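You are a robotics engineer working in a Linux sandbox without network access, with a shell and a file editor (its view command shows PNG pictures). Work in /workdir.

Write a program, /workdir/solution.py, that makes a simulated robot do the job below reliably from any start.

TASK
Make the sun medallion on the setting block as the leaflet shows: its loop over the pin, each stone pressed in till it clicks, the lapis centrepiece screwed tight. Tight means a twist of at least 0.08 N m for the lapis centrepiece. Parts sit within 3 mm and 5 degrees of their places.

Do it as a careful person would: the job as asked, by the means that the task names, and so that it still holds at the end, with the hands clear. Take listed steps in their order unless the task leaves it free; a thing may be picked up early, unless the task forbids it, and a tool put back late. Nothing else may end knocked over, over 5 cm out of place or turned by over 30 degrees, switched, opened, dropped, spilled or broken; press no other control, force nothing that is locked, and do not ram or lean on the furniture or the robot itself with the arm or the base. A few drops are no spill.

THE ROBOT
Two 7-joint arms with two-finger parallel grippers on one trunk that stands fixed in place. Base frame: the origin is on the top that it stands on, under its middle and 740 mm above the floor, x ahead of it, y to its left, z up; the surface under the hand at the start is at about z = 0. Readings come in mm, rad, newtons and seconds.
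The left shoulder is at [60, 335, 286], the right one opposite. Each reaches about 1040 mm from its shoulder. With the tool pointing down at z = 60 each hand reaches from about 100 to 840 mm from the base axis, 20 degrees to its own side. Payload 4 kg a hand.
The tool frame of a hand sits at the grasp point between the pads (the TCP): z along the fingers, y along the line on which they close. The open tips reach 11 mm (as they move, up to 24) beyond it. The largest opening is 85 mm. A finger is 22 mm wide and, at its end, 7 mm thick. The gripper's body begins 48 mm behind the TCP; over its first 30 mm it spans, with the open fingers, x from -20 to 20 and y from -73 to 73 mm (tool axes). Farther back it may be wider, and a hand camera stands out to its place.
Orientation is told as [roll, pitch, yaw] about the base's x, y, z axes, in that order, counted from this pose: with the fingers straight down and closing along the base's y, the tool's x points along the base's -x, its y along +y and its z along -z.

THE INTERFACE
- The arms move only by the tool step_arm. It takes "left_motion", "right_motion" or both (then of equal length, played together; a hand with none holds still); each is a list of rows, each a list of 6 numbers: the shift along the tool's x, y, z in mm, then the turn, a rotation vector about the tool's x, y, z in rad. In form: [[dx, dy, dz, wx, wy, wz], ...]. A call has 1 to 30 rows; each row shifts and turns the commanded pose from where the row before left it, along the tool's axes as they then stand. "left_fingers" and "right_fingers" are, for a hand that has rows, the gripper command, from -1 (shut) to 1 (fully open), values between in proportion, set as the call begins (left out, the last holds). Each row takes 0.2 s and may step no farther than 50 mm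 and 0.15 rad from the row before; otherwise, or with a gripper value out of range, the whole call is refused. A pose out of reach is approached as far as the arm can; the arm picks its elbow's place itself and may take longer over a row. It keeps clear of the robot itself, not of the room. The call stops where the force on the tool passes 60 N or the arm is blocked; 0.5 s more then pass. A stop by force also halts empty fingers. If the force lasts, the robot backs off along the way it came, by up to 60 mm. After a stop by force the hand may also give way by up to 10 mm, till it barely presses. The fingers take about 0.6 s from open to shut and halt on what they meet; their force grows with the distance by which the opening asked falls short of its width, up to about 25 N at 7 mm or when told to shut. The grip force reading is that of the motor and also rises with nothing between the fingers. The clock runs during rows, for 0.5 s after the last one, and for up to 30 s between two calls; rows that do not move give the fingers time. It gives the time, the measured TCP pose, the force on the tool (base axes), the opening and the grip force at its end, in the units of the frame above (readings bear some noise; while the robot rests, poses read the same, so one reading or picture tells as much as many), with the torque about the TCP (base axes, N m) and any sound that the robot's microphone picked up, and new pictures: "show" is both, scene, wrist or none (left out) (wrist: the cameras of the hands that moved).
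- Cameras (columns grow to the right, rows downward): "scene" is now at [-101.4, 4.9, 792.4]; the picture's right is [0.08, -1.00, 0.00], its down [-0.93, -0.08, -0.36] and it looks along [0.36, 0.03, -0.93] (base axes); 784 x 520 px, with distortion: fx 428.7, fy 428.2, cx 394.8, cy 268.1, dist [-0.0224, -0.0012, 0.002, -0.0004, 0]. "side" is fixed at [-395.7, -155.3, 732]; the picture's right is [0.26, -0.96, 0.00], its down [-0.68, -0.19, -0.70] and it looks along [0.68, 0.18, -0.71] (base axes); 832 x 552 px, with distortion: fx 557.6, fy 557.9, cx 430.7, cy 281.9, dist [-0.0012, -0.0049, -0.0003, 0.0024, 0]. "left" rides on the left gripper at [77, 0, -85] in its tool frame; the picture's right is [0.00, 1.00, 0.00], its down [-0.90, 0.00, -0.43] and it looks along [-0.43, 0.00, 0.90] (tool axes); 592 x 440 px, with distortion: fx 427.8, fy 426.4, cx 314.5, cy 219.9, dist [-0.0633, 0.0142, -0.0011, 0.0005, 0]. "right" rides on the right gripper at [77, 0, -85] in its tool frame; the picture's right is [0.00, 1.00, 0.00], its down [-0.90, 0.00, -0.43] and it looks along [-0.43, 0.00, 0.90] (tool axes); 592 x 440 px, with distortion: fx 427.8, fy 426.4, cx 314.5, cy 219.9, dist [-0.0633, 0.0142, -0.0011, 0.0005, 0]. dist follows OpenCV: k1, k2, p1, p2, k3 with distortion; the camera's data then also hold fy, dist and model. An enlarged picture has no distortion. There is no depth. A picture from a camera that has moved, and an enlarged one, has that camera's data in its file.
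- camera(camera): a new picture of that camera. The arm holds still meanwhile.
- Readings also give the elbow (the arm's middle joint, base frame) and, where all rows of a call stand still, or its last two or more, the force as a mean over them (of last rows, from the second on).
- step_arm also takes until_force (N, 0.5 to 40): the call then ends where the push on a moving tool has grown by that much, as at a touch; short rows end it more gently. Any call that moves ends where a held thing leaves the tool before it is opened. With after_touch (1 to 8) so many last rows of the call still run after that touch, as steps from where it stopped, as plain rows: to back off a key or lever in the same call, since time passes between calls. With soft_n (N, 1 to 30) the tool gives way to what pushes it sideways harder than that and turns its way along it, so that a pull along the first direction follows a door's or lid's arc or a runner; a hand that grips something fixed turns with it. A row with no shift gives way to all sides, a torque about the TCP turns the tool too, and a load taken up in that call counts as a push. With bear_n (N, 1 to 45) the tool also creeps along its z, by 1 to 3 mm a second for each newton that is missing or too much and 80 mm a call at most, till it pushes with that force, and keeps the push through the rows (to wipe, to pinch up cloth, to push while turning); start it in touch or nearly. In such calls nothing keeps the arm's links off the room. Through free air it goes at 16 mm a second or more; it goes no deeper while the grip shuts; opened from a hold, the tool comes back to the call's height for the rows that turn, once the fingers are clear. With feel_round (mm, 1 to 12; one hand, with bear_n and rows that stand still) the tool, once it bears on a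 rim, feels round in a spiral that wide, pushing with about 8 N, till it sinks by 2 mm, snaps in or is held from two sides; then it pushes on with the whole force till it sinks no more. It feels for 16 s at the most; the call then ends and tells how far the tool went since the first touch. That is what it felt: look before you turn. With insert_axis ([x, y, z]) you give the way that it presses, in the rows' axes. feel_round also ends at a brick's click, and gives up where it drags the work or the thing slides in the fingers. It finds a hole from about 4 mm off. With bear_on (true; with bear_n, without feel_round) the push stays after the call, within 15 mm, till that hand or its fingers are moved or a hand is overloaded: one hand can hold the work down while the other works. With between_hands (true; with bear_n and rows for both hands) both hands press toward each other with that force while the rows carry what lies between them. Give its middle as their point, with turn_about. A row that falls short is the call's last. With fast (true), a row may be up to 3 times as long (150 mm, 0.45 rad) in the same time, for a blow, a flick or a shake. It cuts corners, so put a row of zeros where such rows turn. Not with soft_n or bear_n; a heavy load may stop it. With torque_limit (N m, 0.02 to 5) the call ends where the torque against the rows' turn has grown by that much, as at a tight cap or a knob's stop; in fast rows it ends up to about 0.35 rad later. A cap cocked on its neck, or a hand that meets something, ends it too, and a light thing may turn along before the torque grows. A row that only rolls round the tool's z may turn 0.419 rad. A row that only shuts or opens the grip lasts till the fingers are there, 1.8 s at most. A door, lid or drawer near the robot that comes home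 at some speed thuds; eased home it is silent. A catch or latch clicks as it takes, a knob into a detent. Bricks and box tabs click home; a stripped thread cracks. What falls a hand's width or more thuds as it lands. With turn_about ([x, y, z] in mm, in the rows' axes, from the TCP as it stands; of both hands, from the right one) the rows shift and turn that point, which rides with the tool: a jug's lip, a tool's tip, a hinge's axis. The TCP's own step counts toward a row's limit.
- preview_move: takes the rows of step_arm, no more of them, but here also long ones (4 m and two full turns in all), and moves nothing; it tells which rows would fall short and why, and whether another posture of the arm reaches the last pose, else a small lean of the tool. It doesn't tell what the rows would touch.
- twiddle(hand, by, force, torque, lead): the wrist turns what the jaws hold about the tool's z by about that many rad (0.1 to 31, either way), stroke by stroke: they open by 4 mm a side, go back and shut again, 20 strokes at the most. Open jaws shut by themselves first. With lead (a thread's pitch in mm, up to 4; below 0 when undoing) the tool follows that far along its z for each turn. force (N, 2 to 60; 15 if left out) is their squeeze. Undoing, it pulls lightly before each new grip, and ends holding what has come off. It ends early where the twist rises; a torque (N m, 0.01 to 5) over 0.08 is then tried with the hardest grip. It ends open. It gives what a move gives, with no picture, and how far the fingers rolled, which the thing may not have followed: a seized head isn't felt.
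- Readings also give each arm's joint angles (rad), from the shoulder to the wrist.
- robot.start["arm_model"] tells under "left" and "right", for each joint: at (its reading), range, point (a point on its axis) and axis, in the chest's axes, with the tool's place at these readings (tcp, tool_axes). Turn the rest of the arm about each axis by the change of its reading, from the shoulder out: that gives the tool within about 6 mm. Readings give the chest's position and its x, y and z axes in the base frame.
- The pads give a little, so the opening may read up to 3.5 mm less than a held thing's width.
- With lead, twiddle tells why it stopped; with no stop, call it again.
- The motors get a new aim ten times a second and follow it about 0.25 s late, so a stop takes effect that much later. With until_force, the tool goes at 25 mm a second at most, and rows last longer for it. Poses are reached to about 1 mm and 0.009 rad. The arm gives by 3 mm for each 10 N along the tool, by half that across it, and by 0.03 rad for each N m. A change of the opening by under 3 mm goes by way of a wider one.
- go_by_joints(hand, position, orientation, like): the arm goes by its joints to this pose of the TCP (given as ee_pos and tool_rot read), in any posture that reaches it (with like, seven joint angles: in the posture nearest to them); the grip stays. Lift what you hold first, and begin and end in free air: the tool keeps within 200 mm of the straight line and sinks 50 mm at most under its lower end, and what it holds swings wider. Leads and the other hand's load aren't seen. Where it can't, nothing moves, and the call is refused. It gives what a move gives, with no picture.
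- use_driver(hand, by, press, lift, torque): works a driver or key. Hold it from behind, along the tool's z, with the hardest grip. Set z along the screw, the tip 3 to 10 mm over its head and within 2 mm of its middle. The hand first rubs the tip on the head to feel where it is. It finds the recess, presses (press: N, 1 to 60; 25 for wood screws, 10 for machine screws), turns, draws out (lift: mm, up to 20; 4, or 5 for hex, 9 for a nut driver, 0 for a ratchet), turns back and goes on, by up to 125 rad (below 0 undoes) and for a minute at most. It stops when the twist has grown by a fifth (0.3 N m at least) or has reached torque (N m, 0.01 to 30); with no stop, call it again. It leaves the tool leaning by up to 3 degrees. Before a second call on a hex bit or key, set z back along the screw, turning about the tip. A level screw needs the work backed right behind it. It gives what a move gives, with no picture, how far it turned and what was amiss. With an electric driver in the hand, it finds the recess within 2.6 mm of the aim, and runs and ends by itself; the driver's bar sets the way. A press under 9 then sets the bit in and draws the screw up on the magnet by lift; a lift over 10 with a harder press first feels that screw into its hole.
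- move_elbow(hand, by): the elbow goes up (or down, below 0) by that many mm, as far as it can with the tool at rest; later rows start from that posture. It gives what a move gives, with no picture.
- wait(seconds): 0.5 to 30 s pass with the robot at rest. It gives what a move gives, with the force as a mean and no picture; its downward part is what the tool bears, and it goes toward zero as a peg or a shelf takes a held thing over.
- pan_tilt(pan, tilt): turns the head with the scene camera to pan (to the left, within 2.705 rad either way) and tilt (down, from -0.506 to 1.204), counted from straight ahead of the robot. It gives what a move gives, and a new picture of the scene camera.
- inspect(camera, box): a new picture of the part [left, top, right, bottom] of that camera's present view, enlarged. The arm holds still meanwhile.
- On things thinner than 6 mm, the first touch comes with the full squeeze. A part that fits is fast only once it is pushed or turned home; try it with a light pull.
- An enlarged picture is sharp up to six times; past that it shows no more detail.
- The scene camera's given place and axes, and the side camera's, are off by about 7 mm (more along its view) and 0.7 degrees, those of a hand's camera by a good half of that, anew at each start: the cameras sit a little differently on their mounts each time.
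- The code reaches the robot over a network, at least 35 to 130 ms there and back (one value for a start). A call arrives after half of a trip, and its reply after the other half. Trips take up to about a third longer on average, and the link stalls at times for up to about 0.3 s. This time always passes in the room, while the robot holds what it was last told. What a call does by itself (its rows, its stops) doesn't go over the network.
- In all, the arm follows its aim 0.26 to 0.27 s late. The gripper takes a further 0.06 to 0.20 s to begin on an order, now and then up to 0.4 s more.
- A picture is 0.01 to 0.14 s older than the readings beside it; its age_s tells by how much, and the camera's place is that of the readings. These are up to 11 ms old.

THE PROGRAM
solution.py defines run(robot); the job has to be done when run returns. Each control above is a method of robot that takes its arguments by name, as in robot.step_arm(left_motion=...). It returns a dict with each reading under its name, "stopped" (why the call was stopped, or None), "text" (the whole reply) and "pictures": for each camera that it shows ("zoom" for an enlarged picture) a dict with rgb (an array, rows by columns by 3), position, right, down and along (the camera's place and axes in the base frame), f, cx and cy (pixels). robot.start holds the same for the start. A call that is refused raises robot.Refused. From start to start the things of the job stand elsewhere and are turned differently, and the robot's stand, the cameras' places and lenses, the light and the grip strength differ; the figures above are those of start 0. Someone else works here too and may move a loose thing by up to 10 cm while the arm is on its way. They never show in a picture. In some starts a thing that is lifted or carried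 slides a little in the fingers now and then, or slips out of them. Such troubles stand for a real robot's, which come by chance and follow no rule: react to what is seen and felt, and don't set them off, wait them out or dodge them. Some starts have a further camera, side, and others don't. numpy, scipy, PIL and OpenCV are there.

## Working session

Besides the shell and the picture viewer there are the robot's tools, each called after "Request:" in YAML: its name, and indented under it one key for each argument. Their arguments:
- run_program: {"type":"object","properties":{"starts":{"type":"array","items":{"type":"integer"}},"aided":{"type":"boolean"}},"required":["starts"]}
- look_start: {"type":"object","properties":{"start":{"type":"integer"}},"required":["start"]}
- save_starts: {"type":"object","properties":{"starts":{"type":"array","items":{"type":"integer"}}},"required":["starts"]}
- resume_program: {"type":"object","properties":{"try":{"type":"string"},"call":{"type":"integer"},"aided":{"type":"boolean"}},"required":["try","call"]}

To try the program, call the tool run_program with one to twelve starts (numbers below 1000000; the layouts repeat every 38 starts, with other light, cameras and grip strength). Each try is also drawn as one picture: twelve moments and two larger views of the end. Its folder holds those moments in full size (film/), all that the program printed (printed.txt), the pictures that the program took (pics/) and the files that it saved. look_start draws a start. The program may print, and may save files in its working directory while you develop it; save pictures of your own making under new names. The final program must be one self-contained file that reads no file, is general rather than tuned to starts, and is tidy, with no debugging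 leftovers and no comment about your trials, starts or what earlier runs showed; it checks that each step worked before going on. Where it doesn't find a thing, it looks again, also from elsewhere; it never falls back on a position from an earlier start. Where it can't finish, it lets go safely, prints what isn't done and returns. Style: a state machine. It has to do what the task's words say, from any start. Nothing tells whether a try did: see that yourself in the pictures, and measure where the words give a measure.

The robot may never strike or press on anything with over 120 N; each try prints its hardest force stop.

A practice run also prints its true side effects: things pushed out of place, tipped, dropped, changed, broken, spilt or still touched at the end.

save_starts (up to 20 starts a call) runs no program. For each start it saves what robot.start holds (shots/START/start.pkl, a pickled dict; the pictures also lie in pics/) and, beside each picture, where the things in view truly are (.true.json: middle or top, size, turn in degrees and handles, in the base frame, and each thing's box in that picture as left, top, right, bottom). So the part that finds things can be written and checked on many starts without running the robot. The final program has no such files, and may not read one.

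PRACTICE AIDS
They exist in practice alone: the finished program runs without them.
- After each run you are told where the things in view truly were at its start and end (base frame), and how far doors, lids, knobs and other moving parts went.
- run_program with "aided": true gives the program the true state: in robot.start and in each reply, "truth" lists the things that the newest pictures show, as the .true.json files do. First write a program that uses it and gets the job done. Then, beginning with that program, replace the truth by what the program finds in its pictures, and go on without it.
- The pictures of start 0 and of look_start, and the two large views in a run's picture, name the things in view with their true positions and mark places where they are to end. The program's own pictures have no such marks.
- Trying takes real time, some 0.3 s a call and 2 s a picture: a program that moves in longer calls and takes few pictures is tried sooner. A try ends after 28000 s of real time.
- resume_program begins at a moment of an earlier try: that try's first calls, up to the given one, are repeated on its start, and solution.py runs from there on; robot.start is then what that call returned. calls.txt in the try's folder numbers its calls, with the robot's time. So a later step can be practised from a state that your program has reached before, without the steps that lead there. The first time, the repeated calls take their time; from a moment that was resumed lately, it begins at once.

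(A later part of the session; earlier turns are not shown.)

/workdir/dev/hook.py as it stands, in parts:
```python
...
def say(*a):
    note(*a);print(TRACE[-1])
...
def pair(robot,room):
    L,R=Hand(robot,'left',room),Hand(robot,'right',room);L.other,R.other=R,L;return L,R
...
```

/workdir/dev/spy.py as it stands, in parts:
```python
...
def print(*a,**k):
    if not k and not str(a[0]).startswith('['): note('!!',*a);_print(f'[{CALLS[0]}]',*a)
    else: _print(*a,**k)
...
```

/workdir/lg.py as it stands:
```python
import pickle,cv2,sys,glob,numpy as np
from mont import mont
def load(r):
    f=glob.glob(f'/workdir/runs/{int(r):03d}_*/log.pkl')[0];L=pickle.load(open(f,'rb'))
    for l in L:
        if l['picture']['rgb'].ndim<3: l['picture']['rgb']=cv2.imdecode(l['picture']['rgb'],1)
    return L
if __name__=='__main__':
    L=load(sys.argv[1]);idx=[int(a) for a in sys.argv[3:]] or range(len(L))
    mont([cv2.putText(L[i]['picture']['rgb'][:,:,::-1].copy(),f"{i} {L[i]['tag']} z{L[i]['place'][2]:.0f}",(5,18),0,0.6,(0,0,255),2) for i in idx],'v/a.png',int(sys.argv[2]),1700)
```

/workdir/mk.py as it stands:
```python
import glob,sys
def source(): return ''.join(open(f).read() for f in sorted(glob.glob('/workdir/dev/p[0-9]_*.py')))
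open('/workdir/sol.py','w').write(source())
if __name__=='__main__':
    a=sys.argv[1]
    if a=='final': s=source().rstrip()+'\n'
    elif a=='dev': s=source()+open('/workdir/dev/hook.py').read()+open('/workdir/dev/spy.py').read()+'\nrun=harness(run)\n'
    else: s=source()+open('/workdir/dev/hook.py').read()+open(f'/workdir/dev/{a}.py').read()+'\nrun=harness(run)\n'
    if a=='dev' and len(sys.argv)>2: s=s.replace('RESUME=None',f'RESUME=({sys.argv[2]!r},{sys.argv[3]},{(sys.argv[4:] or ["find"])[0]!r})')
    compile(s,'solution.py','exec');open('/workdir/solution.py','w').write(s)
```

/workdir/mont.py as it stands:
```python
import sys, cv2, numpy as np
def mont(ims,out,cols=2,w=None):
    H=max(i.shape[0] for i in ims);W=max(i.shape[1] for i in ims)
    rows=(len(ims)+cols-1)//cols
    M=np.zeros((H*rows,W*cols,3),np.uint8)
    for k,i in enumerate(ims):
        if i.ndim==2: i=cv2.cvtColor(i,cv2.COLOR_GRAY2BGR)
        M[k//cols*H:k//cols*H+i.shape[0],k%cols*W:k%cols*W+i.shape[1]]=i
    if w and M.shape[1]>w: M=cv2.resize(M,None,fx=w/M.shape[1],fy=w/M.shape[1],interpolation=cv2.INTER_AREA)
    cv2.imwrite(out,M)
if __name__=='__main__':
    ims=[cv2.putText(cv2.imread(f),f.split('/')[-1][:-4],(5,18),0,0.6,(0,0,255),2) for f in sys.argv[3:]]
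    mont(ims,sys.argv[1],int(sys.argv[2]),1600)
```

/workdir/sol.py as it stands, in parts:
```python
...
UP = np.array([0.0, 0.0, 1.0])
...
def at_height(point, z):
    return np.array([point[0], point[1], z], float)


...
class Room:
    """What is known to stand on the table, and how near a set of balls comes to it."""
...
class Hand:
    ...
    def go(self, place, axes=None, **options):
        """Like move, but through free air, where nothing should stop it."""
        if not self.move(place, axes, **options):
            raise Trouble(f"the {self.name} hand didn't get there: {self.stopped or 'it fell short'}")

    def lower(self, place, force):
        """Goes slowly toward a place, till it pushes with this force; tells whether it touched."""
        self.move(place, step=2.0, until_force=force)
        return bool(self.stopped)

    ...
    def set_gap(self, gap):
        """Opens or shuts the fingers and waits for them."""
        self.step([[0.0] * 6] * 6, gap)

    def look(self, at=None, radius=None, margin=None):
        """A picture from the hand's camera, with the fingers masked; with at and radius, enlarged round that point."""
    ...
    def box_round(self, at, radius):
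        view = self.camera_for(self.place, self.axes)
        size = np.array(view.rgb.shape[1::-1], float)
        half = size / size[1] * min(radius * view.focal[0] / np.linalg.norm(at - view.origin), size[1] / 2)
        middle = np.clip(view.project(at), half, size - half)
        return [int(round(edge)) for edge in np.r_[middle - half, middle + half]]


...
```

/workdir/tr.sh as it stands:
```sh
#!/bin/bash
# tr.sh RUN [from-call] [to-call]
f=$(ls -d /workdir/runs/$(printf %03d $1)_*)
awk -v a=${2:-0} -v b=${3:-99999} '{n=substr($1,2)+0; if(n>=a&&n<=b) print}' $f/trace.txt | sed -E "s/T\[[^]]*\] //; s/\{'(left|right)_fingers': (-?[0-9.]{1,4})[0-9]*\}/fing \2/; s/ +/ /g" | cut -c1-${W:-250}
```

Request:
run_program:
  starts: [1,2,3,4]

```text
start 1: the program ran to its end; ended at 459 s after 212 calls; force stops 0; side effects: none; picture: runs/017_start1/film.png
truly, at the start (base frame, mm): brass sun plate middle [328.0, 368.0, 10.0], turned 48.0 degrees; carnelian stone middle [319.0, 9.0, 7.0], turned 148.0 degrees; carnelian stone middle [441.0, 190.0, 7.0], turned 88.0 degrees; howlite stone middle [336.0, -170.0, 7.0], turned -138.0 degrees; howlite stone middle [407.0, -326.0, 7.0], turned 162.0 degrees; turquoise stone middle [445.0, -140.0, 7.0], turned 77.0 degrees; turquoise stone middle [194.0, -76.0, 7.0], turned 116.0 degrees; amethyst stone middle [410.0, -241.0, 7.0], turned -180.0 degrees; amethyst stone middle [243.0, -140.0, 7.0], turned 175.0 degrees; lapis centrepiece middle [168.0, 134.0, 10.0], turned 157.0 degrees; leaflet middle [621.0, -29.0, 133.0], turned -86.0 degrees
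truly, at the end (base frame, mm): brass sun plate middle [436.0, 65.0, 56.0], turned -90.0 degrees; carnelian stone middle [469.0, 51.0, 56.0], turned 117.0 degrees; carnelian stone middle [469.0, 79.0, 56.0], turned 65.0 degrees; howlite stone middle [449.0, 99.0, 56.0], turned -18.0 degrees; howlite stone middle [449.0, 31.0, 56.0], turned -138.0 degrees; turquoise stone middle [421.0, 31.0, 56.0], turned 62.0 degrees; turquoise stone middle [421.0, 99.0, 56.0], turned 132.0 degrees; amethyst stone middle [402.0, 51.0, 56.0], turned -63.0 degrees; amethyst stone middle [402.0, 79.0, 56.0], turned -177.0 degrees; lapis centrepiece middle [435.0, 65.0, 69.0], turned 38.0 degrees
[211] The medallion is finished.
[212] calls 212 pics 57 sim 459.4 real 376 cpu 10

start 2: the program ran to its end; ended at 485 s after 241 calls; force stops 0; side effects: none; picture: runs/017_start2/film.png
truly, at the start (base frame, mm): brass sun plate middle [335.0, 296.0, 10.0], turned 178.0 degrees; carnelian stone middle [270.0, 40.0, 7.0], turned 77.0 degrees; carnelian stone middle [354.0, -94.0, 7.0], turned 12.0 degrees; howlite stone middle [276.0, -235.0, 7.0], turned -28.0 degrees; howlite stone middle [354.0, 4.0, 7.0], turned 103.0 degrees; turquoise stone middle [463.0, -273.0, 7.0], turned 99.0 degrees; turquoise stone middle [428.0, -211.0, 7.0], turned 142.0 degrees; amethyst stone middle [284.0, -156.0, 7.0], turned 72.0 degrees; amethyst stone middle [201.0, 171.0, 7.0], turned -178.0 degrees; lapis centrepiece middle [397.0, -97.0, 10.0], turned 112.0 degrees; leaflet middle [632.0, 177.0, 133.0], turned -87.0 degrees
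truly, at the end (base frame, mm): brass sun plate middle [436.0, 66.0, 56.0], turned -90.0 degrees; carnelian stone middle [469.0, 80.0, 56.0], turned 170.0 degrees; carnelian stone middle [469.0, 52.0, 56.0], turned -18.0 degrees; howlite stone middle [450.0, 32.0, 56.0], turned 17.0 degrees; howlite stone middle [450.0, 99.0, 56.0], turned -153.0 degrees; turquoise stone middle [422.0, 32.0, 56.0], turned -172.0 degrees; turquoise stone middle [422.0, 99.0, 56.0], turned 156.0 degrees; amethyst stone middle [402.0, 80.0, 56.0], turned -11.0 degrees; amethyst stone middle [402.0, 52.0, 56.0], turned -150.0 degrees; lapis centrepiece middle [436.0, 66.0, 69.0], turned 113.0 degrees
[56] Setback: the carnelian isn't where it was
[194] Setback: the amethyst doesn't click into its cup
[240] The medallion is finished.
[241] calls 241 pics 58 sim 485.3 real 405 cpu 10

start 3: the program ran to its end; ended at 393 s after 255 calls; force stops 0; side effects: none; picture: runs/017_start3/film.png
truly, at the start (base frame, mm): brass sun plate middle [447.0, 241.0, 10.0], turned 74.0 degrees; carnelian stone middle [32.0, -86.0, 7.0], turned 139.0 degrees; carnelian stone middle [266.0, -202.0, 7.0], turned -143.0 degrees; howlite stone middle [299.0, -127.0, 7.0], turned -73.0 degrees; howlite stone middle [150.0, -4.0, 7.0], turned -39.0 degrees; turquoise stone middle [173.0, -286.0, 7.0], turned -145.0 degrees; turquoise stone middle [257.0, 147.0, 7.0], turned 112.0 degrees; amethyst stone middle [182.0, -156.0, 7.0], turned 138.0 degrees; amethyst stone middle [46.0, -231.0, 7.0], turned 162.0 degrees; lapis centrepiece middle [385.0, 79.0, 10.0], turned 28.0 degrees; leaflet middle [538.0, -82.0, 133.0], turned -136.0 degrees
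truly, at the end (base frame, mm): brass sun plate middle [318.0, -15.0, 56.0], turned -135.0 degrees; carnelian stone middle [332.0, -49.0, 56.0], turned 109.0 degrees; carnelian stone middle [352.0, -29.0, 56.0], turned -143.0 degrees; howlite stone middle [304.0, -49.0, 56.0], turned -20.0 degrees; howlite stone middle [352.0, -1.0, 56.0], turned 22.0 degrees; turquoise stone middle [284.0, -29.0, 56.0], turned 136.0 degrees; turquoise stone middle [332.0, 19.0, 56.0], turned -173.0 degrees; amethyst stone middle [304.0, 19.0, 56.0], turned -131.0 degrees; amethyst stone middle [137.0, -77.0, 8.0], turned -166.0 degrees; lapis centrepiece middle [385.0, 79.0, 10.0], turned 28.0 degrees
[143] Setback: the turquoise isn't where it was
[184] Setback: the amethyst left the fingers
[194] Setback: the amethyst isn't where it was
[202] Setback: the amethyst isn't where it was
[210] Setback: the amethyst isn't where it was
[218] Setback: the amethyst isn't where it was
[226] Setback: the amethyst isn't where it was
[234] Setback: the amethyst isn't where it was
[245] Setback: the fingers didn't close on the amethyst
[253] Setback: the amethyst isn't where it was
[254] Not done: amethyst, lapis
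[255] calls 255 pics 73 sim 392.7 real 298 cpu 13

start 4: the program ran to its end; ended at 488 s after 201 calls; force stops 0; side effects: none; picture: runs/017_start4/film.png
truly, at the start (base frame, mm): brass sun plate middle [266.0, 386.0, 10.0], turned -158.0 degrees; carnelian stone middle [214.0, -238.0, 7.0], turned -72.0 degrees; carnelian stone middle [92.0, 42.0, 7.0], turned 70.0 degrees; howlite stone middle [230.0, -22.0, 7.0], turned 111.0 degrees; howlite stone middle [350.0, -127.0, 7.0], turned 110.0 degrees; turquoise stone middle [195.0, -169.0, 7.0], turned 154.0 degrees; turquoise stone middle [243.0, -108.0, 7.0], turned -49.0 degrees; amethyst stone middle [262.0, -235.0, 7.0], turned -35.0 degrees; amethyst stone middle [175.0, -28.0, 7.0], turned -36.0 degrees; lapis centrepiece middle [221.0, 187.0, 10.0], turned -16.0 degrees; leaflet middle [490.0, 86.0, 133.0], turned -92.0 degrees
truly, at the end (base frame, mm): brass sun plate middle [285.0, 66.0, 56.0], turned -91.0 degrees; carnelian stone middle [319.0, 51.0, 56.0], turned -102.0 degrees; carnelian stone middle [319.0, 79.0, 56.0], turned 174.0 degrees; howlite stone middle [299.0, 99.0, 56.0], turned 28.0 degrees; howlite stone middle [299.0, 32.0, 56.0], turned -168.0 degrees; turquoise stone middle [272.0, 100.0, 56.0], turned -101.0 degrees; turquoise stone middle [271.0, 32.0, 56.0], turned -109.0 degrees; amethyst stone middle [251.0, 52.0, 56.0], turned 15.0 degrees; amethyst stone middle [252.0, 80.0, 56.0], turned 54.0 degrees; lapis centrepiece middle [285.0, 66.0, 69.0], turned 150.0 degrees
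[200] The medallion is finished.
[201] calls 201 pics 48 sim 487.8 real 400 cpu 10
```

```bash
cd /workdir; sed -i 's|f=$(ls -d /workdir/runs/$(printf %03d $1)_\*)|r=${1%%:*};s=${1##*:}; [ "$r" = "$1" ] \&\& s="*"; f=$(ls -d /workdir/runs/$(printf %03d $r)_start$s)|' tr.sh; sed -i "s|f=glob.glob(f'/workdir/runs/{int(r):03d}_\*/log.pkl')\[0\]|r,s=(str(r)+':*').split(':')[:2];f=glob.glob(f'/workdir/runs/{int(r):03d}_start{s}/log.pkl')[0]|" lg.py; ./tr.sh 17:3 138 146; echo; ./tr.sh 17:3 177 202; echo; ./tr.sh 17:2 52 57; echo;  ./tr.sh 17:2 168 210
```

```text
[138] pic 37 look_round
[138] > find_gems ((turquoise [ 172.94 -285.49 0. ]))
[138] > choose_grip left [ 178.74 -287.04 30.88] [ 0. 0. 165.] gap 26.0
[138] > choose_grip left [ 178.74 -287.04 30.88] [ 0. 0. 165.] gap 26.0
[139] go_by l t250.1 p[178.1, -287.5, 110.7] r[0.004, -0.002, 2.874] F[0.2, -0.1, -0.7] g22.4/0.0 q7 -1.103 
[140] pic 38 look_round
[140] > find_gems ((amethyst [ 48.31 -234.13 0. ]) (amethyst [ 181.9 -159.73 0. ]) (turquoise [ 173.09 -285.74 0. ]))
[140] > choose_grip left [ 178.88 -287.3 30.88] [ 0. 0. 165.] gap 26.0
[140] == grasp ('turquoise', -112.5)
[141] step_ l t252.1 p[178.6, -288.4, 51.0] r[0.004, -0.002, 2.883] F[0.3, 0.1, 0.2] g26.5/0.1 q7 -1.11 fing -0.38 
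[142] pic 39 measure_loose
[142] > fit_gem ([ 168.85 -281.42 0. ] 1.143)
[143] step_ l t253.6 p[178.4, -287.2, 110.7] r[0.004, 0.0, 2.883] F[0.1, 0.0, -0.7] g26.5/0.1 q7 -1.11 
[143] !! Setback: the turquoise isn't where it was
[143] == recover ('turquoise', -112.5)
[143] == find ('turquoise', -112.5)
[143] == peer_at ('turquoise', -112.5)
[144] go_by l t255.1 p[187.6, -285.6, 158.0] r[0.002, 0.0, -3.138] F[0.8, -0.5, -0.1] g26.5/0.1 q7 -1.367 
[145] pic 40 look_round
[145] > find_gems ((amethyst [ 180.99 -156.25 0. ]) (turquoise [ 247.27 -284.34 0. ]))
[145] == approach ('turquoise', -112.5)
[145] > choose_grip left [ 247.27 -284.34 30.88] [ 0. 0. 180.] gap 27.0
[146] go_by l t256.4 p[248.0, -284.1, 110.8] r[0.002, -0.002, -3.138] F[0.0, 0.3, -0.1] g26.5/0.0 q7 -1.272 

[177] pic 47 look_round
[177] > find_gems ((amethyst [ 45.35 -231.46 0. ]))
[177] > choose_grip left [ 47.74 -227.32 28.9 ] [ 0. -11.46 -120. ] gap 26.0
[177] == grasp ('amethyst', -157.5)
[178] step_ l t312.6 p[49.8, -223.8, 47.7] r[-0.002, -0.2, -2.095] F[-0.6, -0.4, 0.4] g25.4/0.1 q7 -2.466 fing -0.38 
[179] pic 48 measure_loose
[179] > fit_gem ([ 45.35 -231.62 0. ] 1.601)
[179] > kind_at amethyst
[180] step_ l t315.2 p[47.2, -227.0, 29.2] r[-0.002, -0.2, -2.095] F[-1.0, 0.4, 0.2] g25.4/0.1 q7 -2.487 {'until_force': 4.0} 
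[181] step_ l t317.4 p[47.2, -227.0, 29.2] r[-0.002, -0.2, -2.095] F[0.4, 0.5, 0.1] g15.5/33.6 q7 -2.487 fing -1.0 
[182] step_ l t319.2 p[55.3, -212.9, 107.4] r[-0.002, -0.2, -2.095] F[-1.1, 0.1, 0.4] g15.5/34.0 q7 -2.482 
[182] == put_down ('amethyst', -157.5)
[183] go_by l t320.9 p[148.4, -108.5, 109.4] r[-0.002, -0.2, -2.095] F[0.0, 0.8, -0.7] g15.5/33.7 q7 -2.196 
[184] step_ l t322.2 p[147.7, -109.5, 40.9] r[-0.004, -0.2, -2.095] F[0.6, 0.3, -0.4] g0.1/27.6 q7 -2.154 
[184] !! Setback: the amethyst left the fingers
[184] == recover ('amethyst', -157.5)
[185] step_ l t323.0 p[147.8, -109.4, 41.2] r[-0.002, -0.2, -2.095] F[-0.5, -0.2, -0.8] g0.1/27.3 q7 -2.154 fing -1.0 stopped in row 1 (left hand): the held thing left the tool; the commanded pose is now the measured one 
[186] step_ l t325.1 p[155.6, -96.0, 115.4] r[0.0, -0.2, -2.095] F[0.1, -0.8, -0.1] g0.1/27.3 q7 -2.155 
[186] == find ('amethyst', -157.5)
[186] == peer_at ('amethyst', -157.5)
[187] go_by l t326.9 p[153.7, -101.3, 158.7] r[0.002, -0.002, -2.094] F[0.0, -0.2, 0.0] g0.1/26.9 q7 -2.391 
[188] pic 49 look_round
[188] > find_gems ((amethyst [136.61 -78.54 0. ]))
[188] == approach ('amethyst', -157.5)
[188] > choose_grip left [136.61 -78.54 29.38] [ 0. 0. -120.] gap 27.0
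[189] step_ l t329.2 p[153.6, -101.4, 158.5] r[0.0, -0.002, -2.094] F[0.9, 0.2, -0.4] g26.6/0.0 q7 -2.391 fing -0.36 
[190] go_by l t330.7 p[136.7, -78.6, 109.2] r[0.0, -0.002, -2.094] F[1.0, -0.2, 0.8] g26.6/0.0 q7 -2.417 
[191] pic 50 look_round
[191] > find_gems ((amethyst [137.35 -79.44 0. ]))
[191] > choose_grip left [137.35 -79.44 29.38] [ 0. 0. -120.] gap 27.0
[191] == grasp ('amethyst', -157.5)
[192] step_ l t332.6 p[136.9, -79.2, 48.1] r[0.0, -0.002, -2.094] F[0.5, -0.3, -0.4] g26.6/0.0 q7 -2.407 fing -0.36 
[193] pic 51 measure_loose
[193] > fit_gem ([133.83 -82.32 0. ] 1.243)
[194] step_ l t334.0 p[138.3, -80.1, 109.9] r[0.002, -0.002, -2.094] F[0.5, -0.4, 0.3] g26.6/0.0 q7 -2.405 
[194] !! Setback: the amethyst isn't where it was
[194] == recover ('amethyst', -157.5)
[195] step_ l t334.8 p[138.0, -80.1, 115.4] r[0.002, -0.002, -2.094] F[0.3, -1.2, -0.3] g26.6/0.1 q7 -2.405 
[195] == find ('amethyst', -157.5)
[195] == peer_at ('amethyst', -157.5)
[196] go_by l t335.9 p[145.0, -66.6, 159.0] r[0.002, -0.004, -2.094] F[-0.6, -0.2, -0.1] g26.6/0.0 q7 -2.384 
[197] pic 52 look_round
[197] > find_gems ((amethyst [137.27 -78.83 0. ]))
[197] == approach ('amethyst', -157.5)
[197] > choose_grip left [137.27 -78.83 29.38] [ 0. 0. -120.] gap 27.0
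[198] go_by l t337.3 p[137.3, -78.2, 109.3] r[0.0, 0.0, -2.094] F[0.1, -0.4, -0.8] g26.6/0.0 q7 -2.403 
[199] pic 53 look_round
[199] > find_gems ((amethyst [137.13 -79.04 0. ]))
[199] > choose_grip left [137.13 -79.04 29.38] [ 0. 0. -120.] gap 27.0
[199] == grasp ('amethyst', -157.5)
[200] step_ l t339.2 p[136.7, -79.0, 48.4] r[0.0, -0.002, -2.094] F[-0.9, 0.3, -1.2] g26.6/0.0 q7 -2.393 fing -0.36 
[201] pic 54 measure_loose
[201] > fit_gem ([135.05 -82.24 0. ] 1.214)
[202] step_ l t340.7 p[137.3, -79.1, 109.6] r[0.002, -0.002, -2.094] F[0.0, -0.2, 0.8] g26.6/0.0 q7 -2.412 
[202] !! Setback: the amethyst isn't where it was
[202] == recover ('amethyst', -157.5)

[52] go_by l t111.5 p[269.4, 40.2, 109.0] r[-0.003, 0.0, -0.005] F[-0.8, 0.1, 1.2] g27.4/0.0 q7 2.21 
[53] pic 17 look_round
[53] > find_gems ((carnelian [269.97 40.05 0. ]))
[53] > choose_grip left [269.97 40.05 29.38] [0. 0. 0.] gap 27.0
[53] == grasp ('carnelian', 22.5)
[54] step_ l t113.5 p[269.5, 40.7, 48.0] r[-0.003, 0.002, -0.003] F[0.5, -0.9, -0.4] g27.4/0.1 q7 2.197 fing -0.36 
[55] pic 18 measure_loose
[55] > fit_gem ([272.45 43.65 0. ] 1.131)
[56] step_ l t115.0 p[269.9, 40.3, 110.9] r[-0.005, 0.002, -0.003] F[-0.1, -0.7, 0.1] g27.4/0.0 q7 2.187 
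[56] !! Setback: the carnelian isn't where it was
[56] == recover ('carnelian', 22.5)
[56] == find ('carnelian', 22.5)
[56] == peer_at ('carnelian', 22.5)
[57] go_by l t116.3 p[255.0, 39.8, 159.0] r[-0.005, 0.0, -0.003] F[-0.7, -0.4, 0.1] g27.4/0.1 q7 2.15 

[168] step_ r t301.8 p[201.7, 171.7, 109.8] r[0.002, 0.0, -1.833] F[-0.5, 0.1, -0.4] g16.0/28.3 q7 -0.014 
[168] == carry_gem ('amethyst', -157.5)
[169] go_by r t305.5 p[401.0, 52.7, 109.6] r[0.005, -0.002, -1.307] F[-0.6, 0.1, 0.1] g16.0/27.6 q7 0.986 
[169] == press_stone ('amethyst', -157.5)
[170] step_ r t307.1 p[400.9, 52.2, 87.2] r[0.003, -0.002, -1.307] F[0.5, 0.0, 1.2] g16.0/27.8 q7 1.0 
[171] pic 43 misfit
[171] > fit_plate ([435.34 64.39 46. ] [0. 0. 0.14] 0.919)
[171] > fit_gem ([402.28 48.26 58.11] 1.455)
[171] > misfit [-0.54 2.12 0. ]
[172] step_ r t308.2 p[400.0, 54.3, 85.4] r[0.003, -0.002, -1.307] F[0.1, 0.3, 0.0] g16.0/28.0 q7 0.997 
[173] step_ r t310.3 p[401.1, 55.0, 77.8] r[0.003, -0.002, -1.307] F[1.0, 0.2, 0.8] g16.0/27.6 q7 0.995 {'until_force': 6.0} stopped in row 7 (right hand): touch 
[173] > foot_height 2.71
[174] step_ r t312.1 p[400.8, 55.1, 77.8] r[0.005, 0.0, -1.307] F[0.3, 0.5, 0.3] g16.0/27.3 q7 0.993 {'until_force': 14.0} stopped in row 5 (right hand): touch 
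[175] pic 44 misfit
[175] > fit_plate ([435.66 65.25 46. ] [ 0. 0. -0.32] 0.938)
[175] > fit_gem ([401.42 50.85 48.7 ] 1.406)
[175] > misfit [0.54 0.66 0. ]
[176] step_ r t313.1 p[400.5, 54.1, 80.8] r[0.005, 0.0, -1.307] F[0.3, 0.7, -0.6] g16.0/27.8 q7 0.993 
[177] step_ r t314.0 p[400.5, 56.2, 85.1] r[0.005, -0.002, -1.307] F[-0.5, -0.9, 0.5] g16.0/28.1 q7 0.991 
[178] step_ r t316.0 p[400.3, 54.9, 77.9] r[0.003, -0.002, -1.307] F[-0.7, -0.8, 2.1] g16.0/27.7 q7 0.99 {'until_force': 6.0} stopped in row 7 (right hand): touch 
[178] > foot_height 2.81
[179] step_ r t317.7 p[400.9, 54.9, 77.7] r[0.0, -0.002, -1.307] F[0.2, 0.5, 0.8] g16.0/27.9 q7 0.991 {'until_force': 14.0} stopped in row 5 (right hand): touch 
[180] pic 45 misfit
[180] > fit_plate ([435.51 65.27 46. ] [ 0. 0. -0.5] 0.931)
[180] > fit_gem ([401.9 50.52 48.61] 1.416)
[180] > misfit [-0.14 1.11 0. ]
[181] step_ r t318.6 p[400.9, 55.1, 80.7] r[0.002, 0.0, -1.307] F[-0.7, 0.5, -0.6] g16.0/27.6 q7 0.99 
[182] step_ r t319.6 p[400.6, 55.4, 85.6] r[0.002, -0.002, -1.307] F[1.4, 0.4, 0.0] g16.0/27.3 q7 0.988 
[183] step_ r t321.7 p[401.0, 55.5, 77.6] r[0.002, -0.002, -1.307] F[0.1, -0.2, 1.2] g16.0/27.9 q7 0.988 {'until_force': 6.0} stopped in row 7 (right hand): touch 
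[183] > foot_height 2.51
[184] step_ r t323.4 p[401.3, 55.7, 77.6] r[0.002, -0.002, -1.307] F[0.6, -0.9, 0.3] g16.0/28.1 q7 0.986 {'until_force': 14.0} stopped in row 5 (right hand): touch 
[185] pic 46 misfit
[185] > fit_plate ([435.84 65.82 46. ] [ 0. 0. -0.6] 0.914)
[185] > fit_gem ([402.12 51.61 48.51] 1.416)
[185] > misfit [-0.05 0.64 0. ]
[186] step_ r t324.3 p[401.4, 55.6, 81.6] r[0.002, 0.0, -1.307] F[0.3, 0.0, -0.3] g16.0/27.6 q7 0.986 
[187] step_ r t326.0 p[401.1, 55.9, 77.7] r[0.002, -0.002, -1.307] F[-0.3, 0.5, 0.8] g16.0/27.6 q7 0.984 {'until_force': 6.0} stopped in row 5 (right hand): touch 
[187] > foot_height 2.61
[188] step_ r t327.7 p[401.1, 55.9, 77.7] r[0.002, 0.0, -1.307] F[0.0, -0.5, 0.2] g16.0/28.4 q7 0.983 {'until_force': 14.0} stopped in row 5 (right hand): touch 
[189] pic 47 misfit
[189] > fit_plate ([435.81 65.8 46. ] [ 0. 0. -0.79] 0.913)
[189] > fit_gem ([402. 51.81 48.6 ] 1.395)
[189] > misfit [-0. 0.53 0. ]
[190] step_ r t328.6 p[400.9, 56.6, 81.8] r[0.002, 0.0, -1.307] F[-0.9, -1.3, 0.5] g16.0/27.5 q7 0.981 
[191] step_ r t329.6 p[400.2, 56.9, 84.7] r[0.002, -0.002, -1.307] F[-0.1, -0.5, -0.4] g16.0/27.9 q7 0.979 
[192] step_ r t331.3 p[400.8, 56.2, 80.5] r[0.0, -0.002, -1.307] F[0.2, -1.0, 1.6] g16.0/27.9 q7 0.977 {'until_force': 6.0} stopped in row 6 (right hand): touch 
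[192] > foot_height 5.41
[193] pic 48 misfit
[193] > fit_plate ([435.85 65.67 46. ] [ 0. 0. -0.86] 0.915)
[193] > fit_gem ([401.79 52.15 51.41] 1.413)
[193] > misfit [0.23 0.09 0. ]
[194] step_ r t332.2 p[400.7, 57.6, 84.7] r[0.002, 0.0, -1.307] F[-0.1, 0.0, -0.7] g16.0/28.0 q7 0.977 
[194] !! Setback: the amethyst doesn't click into its cup
[194] == recover ('amethyst', -157.5)
[195] step_ r t334.0 p[400.8, 57.4, 84.5] r[0.002, -0.002, -1.307] F[0.0, -0.1, 0.1] g16.0/28.5 q7 0.977 fing -1.0 
[196] step_ r t335.4 p[398.7, 57.7, 116.4] r[0.002, 0.0, -1.307] F[0.0, 0.4, 0.1] g16.0/28.1 q7 0.972 
[196] == put_down ('amethyst', -157.5)
[197] go_by r t336.9 p[347.6, 157.0, 108.8] r[0.002, -0.002, -1.307] F[-0.5, -0.5, -0.2] g16.0/27.5 q7 0.785 
[198] step_ r t338.3 p[347.9, 155.2, 40.6] r[0.002, 0.0, -1.307] F[-0.7, 0.4, 0.1] g16.0/27.8 q7 0.778 
[199] step_ r t340.8 p[347.4, 156.1, 28.6] r[0.002, 0.0, -1.307] F[-0.2, 0.2, 1.2] g16.0/28.0 q7 0.792 {'until_force': 3.0} stopped in row 9 (right hand): touch 
[200] step_ r t343.0 p[347.5, 156.1, 28.6] r[0.002, 0.0, -1.307] F[0.3, -0.3, 0.6] g26.6/0.0 q7 0.792 fing -0.36 
[201] step_ r t344.6 p[345.7, 154.3, 108.1] r[0.002, 0.0, -1.307] F[-0.8, 0.0, 0.6] g26.6/0.0 q7 0.785 
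[201] == find ('amethyst', -157.5)
[201] == approach ('amethyst', -157.5)
[201] > choose_grip right [348.43 152.13 29.38] [ 0. 0. -75.] gap 27.0
[202] go_by r t345.4 p[348.1, 152.3, 109.2] r[0.002, 0.0, -1.307] F[0.5, 0.0, 0.1] g26.6/0.1 q7 0.791 
[203] pic 49 look_round
[203] > find_gems ((amethyst [348.27 152.75 0. ]))
[203] > choose_grip right [348.27 152.75 29.38] [ 0. 0. -75.] gap 27.0
[203] == grasp ('amethyst', -157.5)
[204] step_ r t347.4 p[347.6, 153.0, 49.2] r[0.002, 0.0, -1.307] F[0.4, -0.5, -0.6] g26.6/0.0 q7 0.784 fing -0.36 
[205] pic 50 measure_loose
[205] > fit_gem ([348.35 153.31 0. ] 1.495)
[205] > kind_at amethyst
[206] step_ r t350.1 p[347.3, 154.5, 29.4] r[0.002, 0.0, -1.307] F[0.4, -0.8, -0.8] g26.6/0.0 q7 0.778 {'until_force': 4.0} 
[207] step_ r t352.3 p[347.3, 154.5, 29.3] r[0.002, 0.0, -1.307] F[-0.2, -0.3, -0.2] g16.0/27.5 q7 0.778 fing -1.0 
[208] step_ r t354.1 p[348.5, 155.1, 110.8] r[0.002, -0.002, -1.307] F[0.2, -0.4, 0.4] g16.0/27.6 q7 0.791 
[208] == carry_gem ('amethyst', -157.5)
[209] go_by r t355.4 p[400.9, 53.1, 109.6] r[0.003, -0.002, -1.323] F[0.3, 0.9, -0.4] g16.0/27.3 q7 0.983 
[209] == press_stone ('amethyst', -157.5)
[210] step_ r t357.0 p[401.0, 54.5, 88.2] r[0.002, -0.004, -1.323] F[1.0, 0.1, -0.4] g16.0/28.3 q7 0.979 
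```

```bash
cd /workdir; python3 - <<'E'
import lg,cv2,numpy as np
from mont import mont
ims=[]
for r,i,box in (('17:2',41,None),('17:2',42,(220,170,420,370)),('17:2',43,(220,170,420,370)),('17:2',44,(220,170,420,370)),('17:2',48,(220,170,420,370)),('17:2',51,(220,170,420,370)),('17:3',48,(220,150,420,350)),('17:3',50,(220,90,420,290)),('17:3',51,(220,150,420,350))):
    L=lg.load(r);im=L[i]['picture']['rgb'][:,:,::-1]
    if box: im=cv2.resize(im[box[1]:box[3],box[0]:box[2]],(560,560),interpolation=cv2.INTER_CUBIC)
    else: im=cv2.resize(im,(560,560))
    ims.append(cv2.putText(im.copy(),f"{r} {i} {L[i]['tag']}",(5,18),0,0.6,(0,0,255),2))
mont(ims,'v/a.png',3,1500)
E
./tr.sh 17:2 160 168
```

```text
[160] step_ r t290.3 p[402.8, 79.2, 78.6] r[-0.001, 0.0, -1.967] F[-0.6, 0.2, 0.5] g21.8/0.0 q7 0.298 fing -0.48 
[161] step_ r t291.5 p[401.9, 78.5, 111.1] r[-0.001, 0.0, -1.967] F[0.6, 0.5, 0.3] g21.8/0.0 q7 0.297 
[161] == find ('amethyst', -157.5)
[161] == approach ('amethyst', -157.5)
[161] > choose_grip right [201.49 170.92 29.38] [ 0. 0. -105.] gap 27.0
[162] go_by r t293.4 p[201.4, 171.0, 109.3] r[0.003, 0.0, -1.833] F[-0.1, 0.7, 0.1] g21.8/0.0 q7 -0.007 
[163] pic 41 look_round
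[163] > find_gems ((amethyst [201.09 171.37 0. ]))
[163] > choose_grip right [201.09 171.37 29.38] [ 0. 0. -105.] gap 27.0
[163] == grasp ('amethyst', -157.5)
[164] step_ r t295.3 p[202.2, 171.7, 50.6] r[0.002, 0.0, -1.833] F[0.4, -0.6, -0.6] g26.8/0.1 q7 -0.01 fing -0.36 
[165] pic 42 measure_loose
[165] > fit_gem ([201.25 172.01 0. ] 1.469)
[165] > kind_at amethyst
[166] step_ r t298.0 p[202.4, 174.3, 29.2] r[0.002, 0.0, -1.833] F[-0.4, -0.6, -0.1] g26.8/0.1 q7 -0.014 {'until_force': 4.0} 
[167] step_ r t300.0 p[202.4, 174.3, 29.1] r[0.002, 0.0, -1.833] F[-0.1, 0.8, 0.8] g16.0/27.9 q7 -0.014 fing -1.0 
[168] step_ r t301.8 p[201.7, 171.7, 109.8] r[0.002, 0.0, -1.833] F[-0.5, 0.1, -0.4] g16.0/28.3 q7 -0.014 
[168] == carry_gem ('amethyst', -157.5)
```

View /workdir/v/a.png

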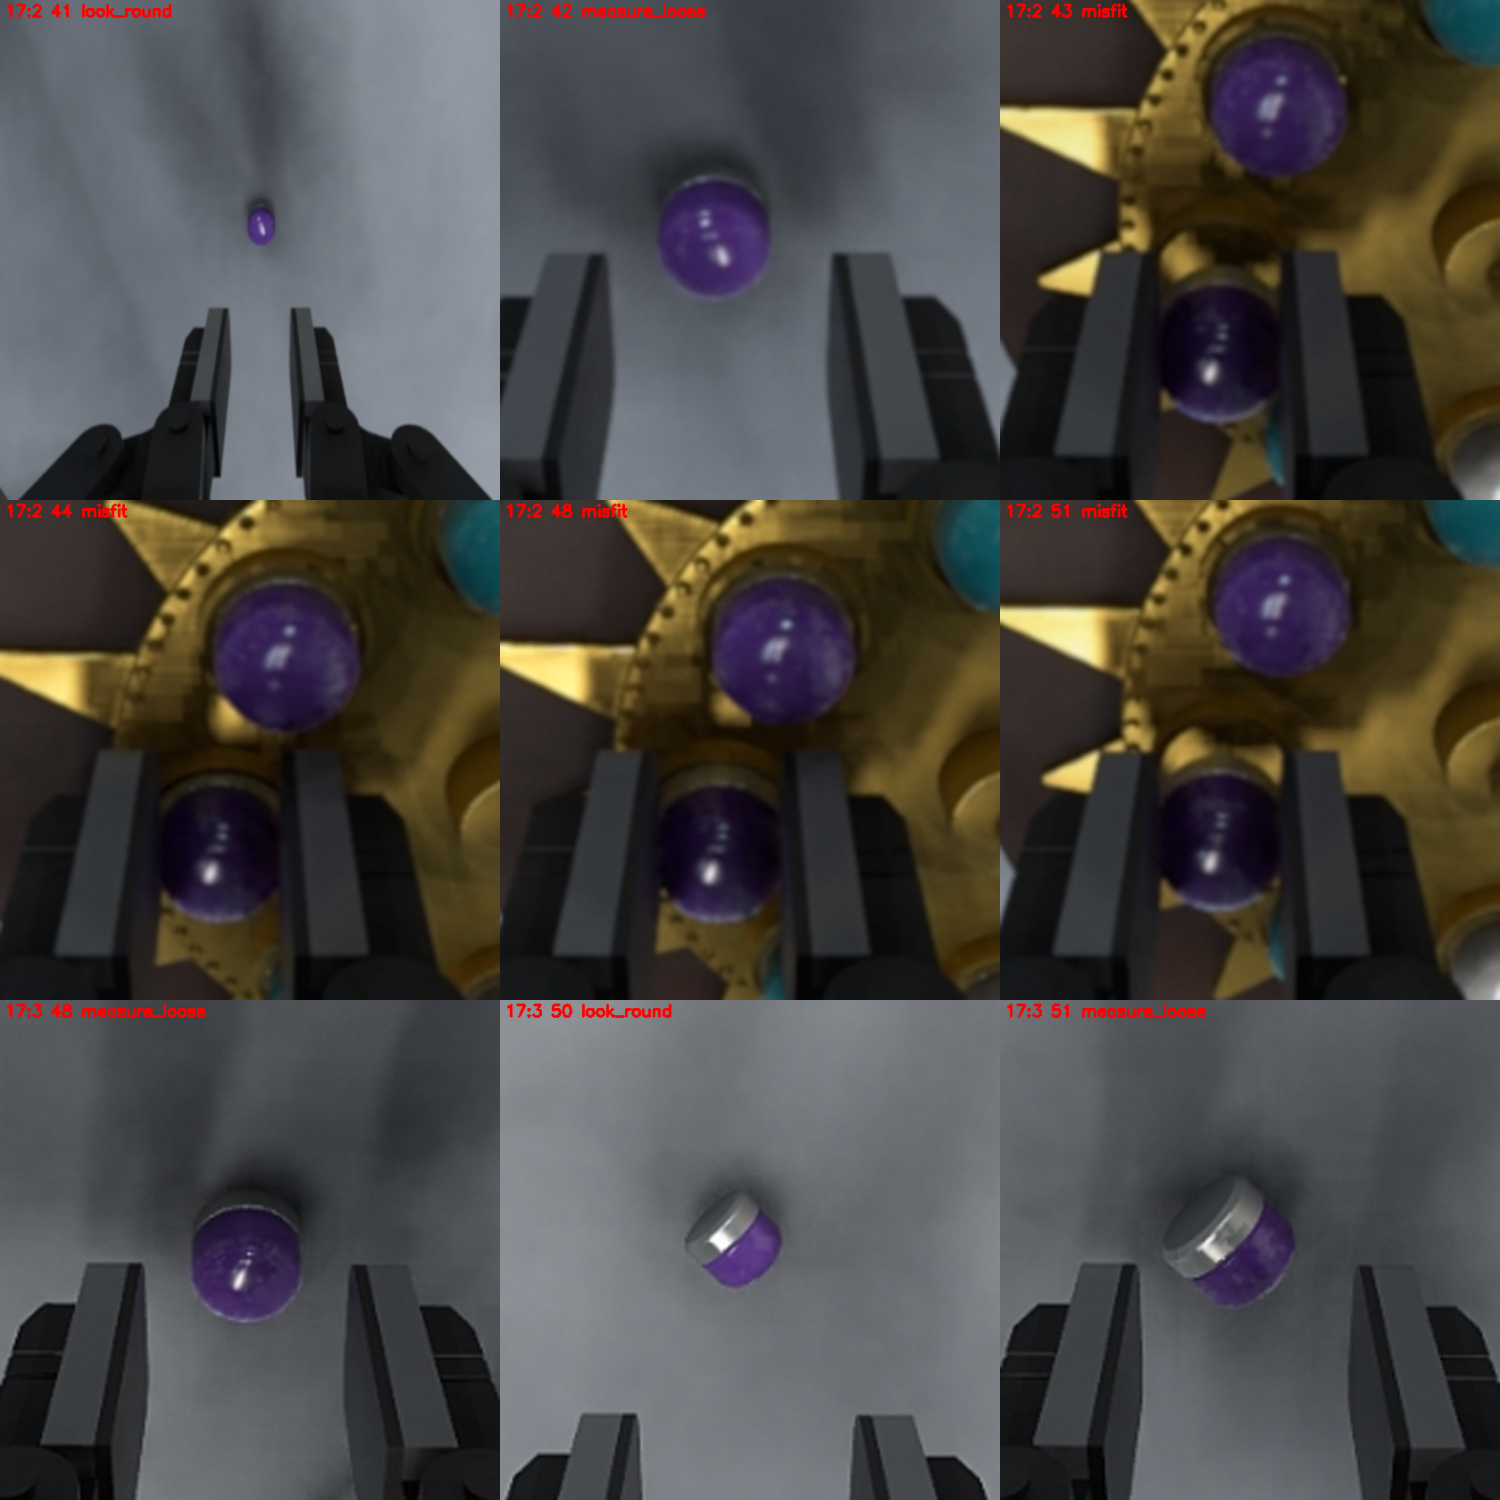

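```bash
cd /workdir; cat > dev/e11.py <<'E'
def run(robot):
    st=pickle.load(open('/workdir/runs/017_start2/first.pkl','rb'));pics=st['pictures'];st.update(robot.start);st['pictures']=pics;robot.start=st
    L,R=pair(robot,Room());CALLS[0]=174
    z=R.box_round(R.place-22*UP,18)
    R.look(R.place-22*UP,18)
    R.set_gap(22);say(R.sounds,R.force);R.look(R.place-22*UP,18)
    R.go(R.aim+14*UP,step=5);R.set_gap(0);R.look(R.place-36*UP,18)
    for f in (4,8,14):
        R.lower(at_height([401.8,51.3],80),f);say(f,R.place,R.force,R.sounds)
    R.go(R.aim+14*UP,step=5)
E
python3 mk.py e11; grep -E "snap|fing -1" runs/017_start2/trace.txt | cut -c1-70 | head -0; python3 - <<'E'
import re,glob
for f in sorted(glob.glob('/workdir/runs/017_*/trace.txt')):
    out=[]
    for l in open(f):
        m=re.search(r'step_ (\w) t\S+ p\[(.*?)\]',l)
        if not m: continue
        z=eval(m[2])[2]
        if "fingers': -1.0" in l and z<40: g=z
        if 'snap' in l: out.append(f'{m[1]}{g}:{z}:{z-g:.1f}')
    print(f[-17:-10],*out)
E
```

```text
_start1 l29.9:78.9:49.0 l29.4:78.5:49.1 l29.7:78.8:49.1 r29.4:78.4:49.0 r31.5:80.2:48.7 r30.8:79.8:49.0 l29.5:78.3:48.8 l29.6:80.1:50.5
_start2 l30.2:78.8:48.6 l29.5:78.2:48.7 l29.0:78.1:49.1 l30.1:79.0:48.9 l31.7:80.6:48.9 r30.8:79.6:48.8 r29.6:78.6:49.0 r29.3:78.0:48.7
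_start3 l29.5:78.2:48.7 l29.4:78.2:48.8 l29.7:78.5:48.8 l29.5:78.5:49.0 r31.2:80.1:48.9 l30.5:79.4:48.9 l30.1:78.9:48.8
_start4 l29.7:78.7:49.0 l29.4:78.5:49.1 r28.8:77.7:48.9 r29.0:78.4:49.4 l31.0:80.1:49.1 l31.1:82.2:51.1 l28.9:77.7:48.8 l29.3:78.0:48.7
```

Request:
resume_program:
  try: "017_start2"
  call: 174

```text
start 2: the program ran to its end; ended at 324 s after 10 calls; force stops 0; side effects: none; picture: runs/018_start2/film.png
truly, at the start (base frame, mm): brass sun plate middle [335.0, 296.0, 10.0], turned 178.0 degrees; carnelian stone middle [270.0, 40.0, 7.0], turned 77.0 degrees; carnelian stone middle [354.0, -94.0, 7.0], turned 12.0 degrees; howlite stone middle [276.0, -235.0, 7.0], turned -28.0 degrees; howlite stone middle [354.0, 4.0, 7.0], turned 103.0 degrees; turquoise stone middle [463.0, -273.0, 7.0], turned 99.0 degrees; turquoise stone middle [428.0, -211.0, 7.0], turned 142.0 degrees; amethyst stone middle [284.0, -156.0, 7.0], turned 72.0 degrees; amethyst stone middle [201.0, 171.0, 7.0], turned -178.0 degrees; lapis centrepiece middle [397.0, -97.0, 10.0], turned 112.0 degrees; leaflet middle [632.0, 177.0, 133.0], turned -87.0 degrees
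truly, at the end (base frame, mm): brass sun plate middle [436.0, 65.0, 56.0], turned -90.0 degrees; carnelian stone middle [469.0, 79.0, 56.0], turned 170.0 degrees; carnelian stone middle [469.0, 51.0, 56.0], turned -18.0 degrees; howlite stone middle [450.0, 31.0, 56.0], turned 17.0 degrees; howlite stone middle [450.0, 99.0, 56.0], turned -153.0 degrees; turquoise stone middle [422.0, 31.0, 56.0], turned -172.0 degrees; turquoise stone middle [422.0, 99.0, 56.0], turned 155.0 degrees; amethyst stone middle [402.0, 79.0, 56.0], turned -11.0 degrees; amethyst stone middle [402.0, 51.0, 56.0], turned -149.0 degrees; lapis centrepiece middle [397.0, -97.0, 10.0], turned 112.0 degrees; leaflet middle [632.0, 177.0, 133.0], turned -87.0 degrees
[176] [] [-0.2 -0.1  0.9]
[181] 4 [401.1  53.2  87.6] [-0.2 -0.6  0.7] ['snap']
[182] 8 [401.1  53.2  87.6] [ 0.  -0.6 -0.4] ['snap']
[183] 14 [401.   52.8  87.5] [-1.9  0.7 12.4] ['snap']
Traceback (most recent call last):
  File "solution.py", line 1691, in run
    try: f(p)
         ~^^^
  File "solution.py", line 1714, in run
    R.go(R.aim+14*UP,step=5)
    ~~~~^^^^^^^^^^^^^^^^^^^^
  File "solution.py", line 958, in go
    raise Trouble(f"the {self.name} hand didn't get there: {self.stopped or 'it fell short'}")
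<run_path>.Trouble: the right hand didn't get there: it fell short
calls 184 pics 3 sim 323.6 real 10 cpu 1
```

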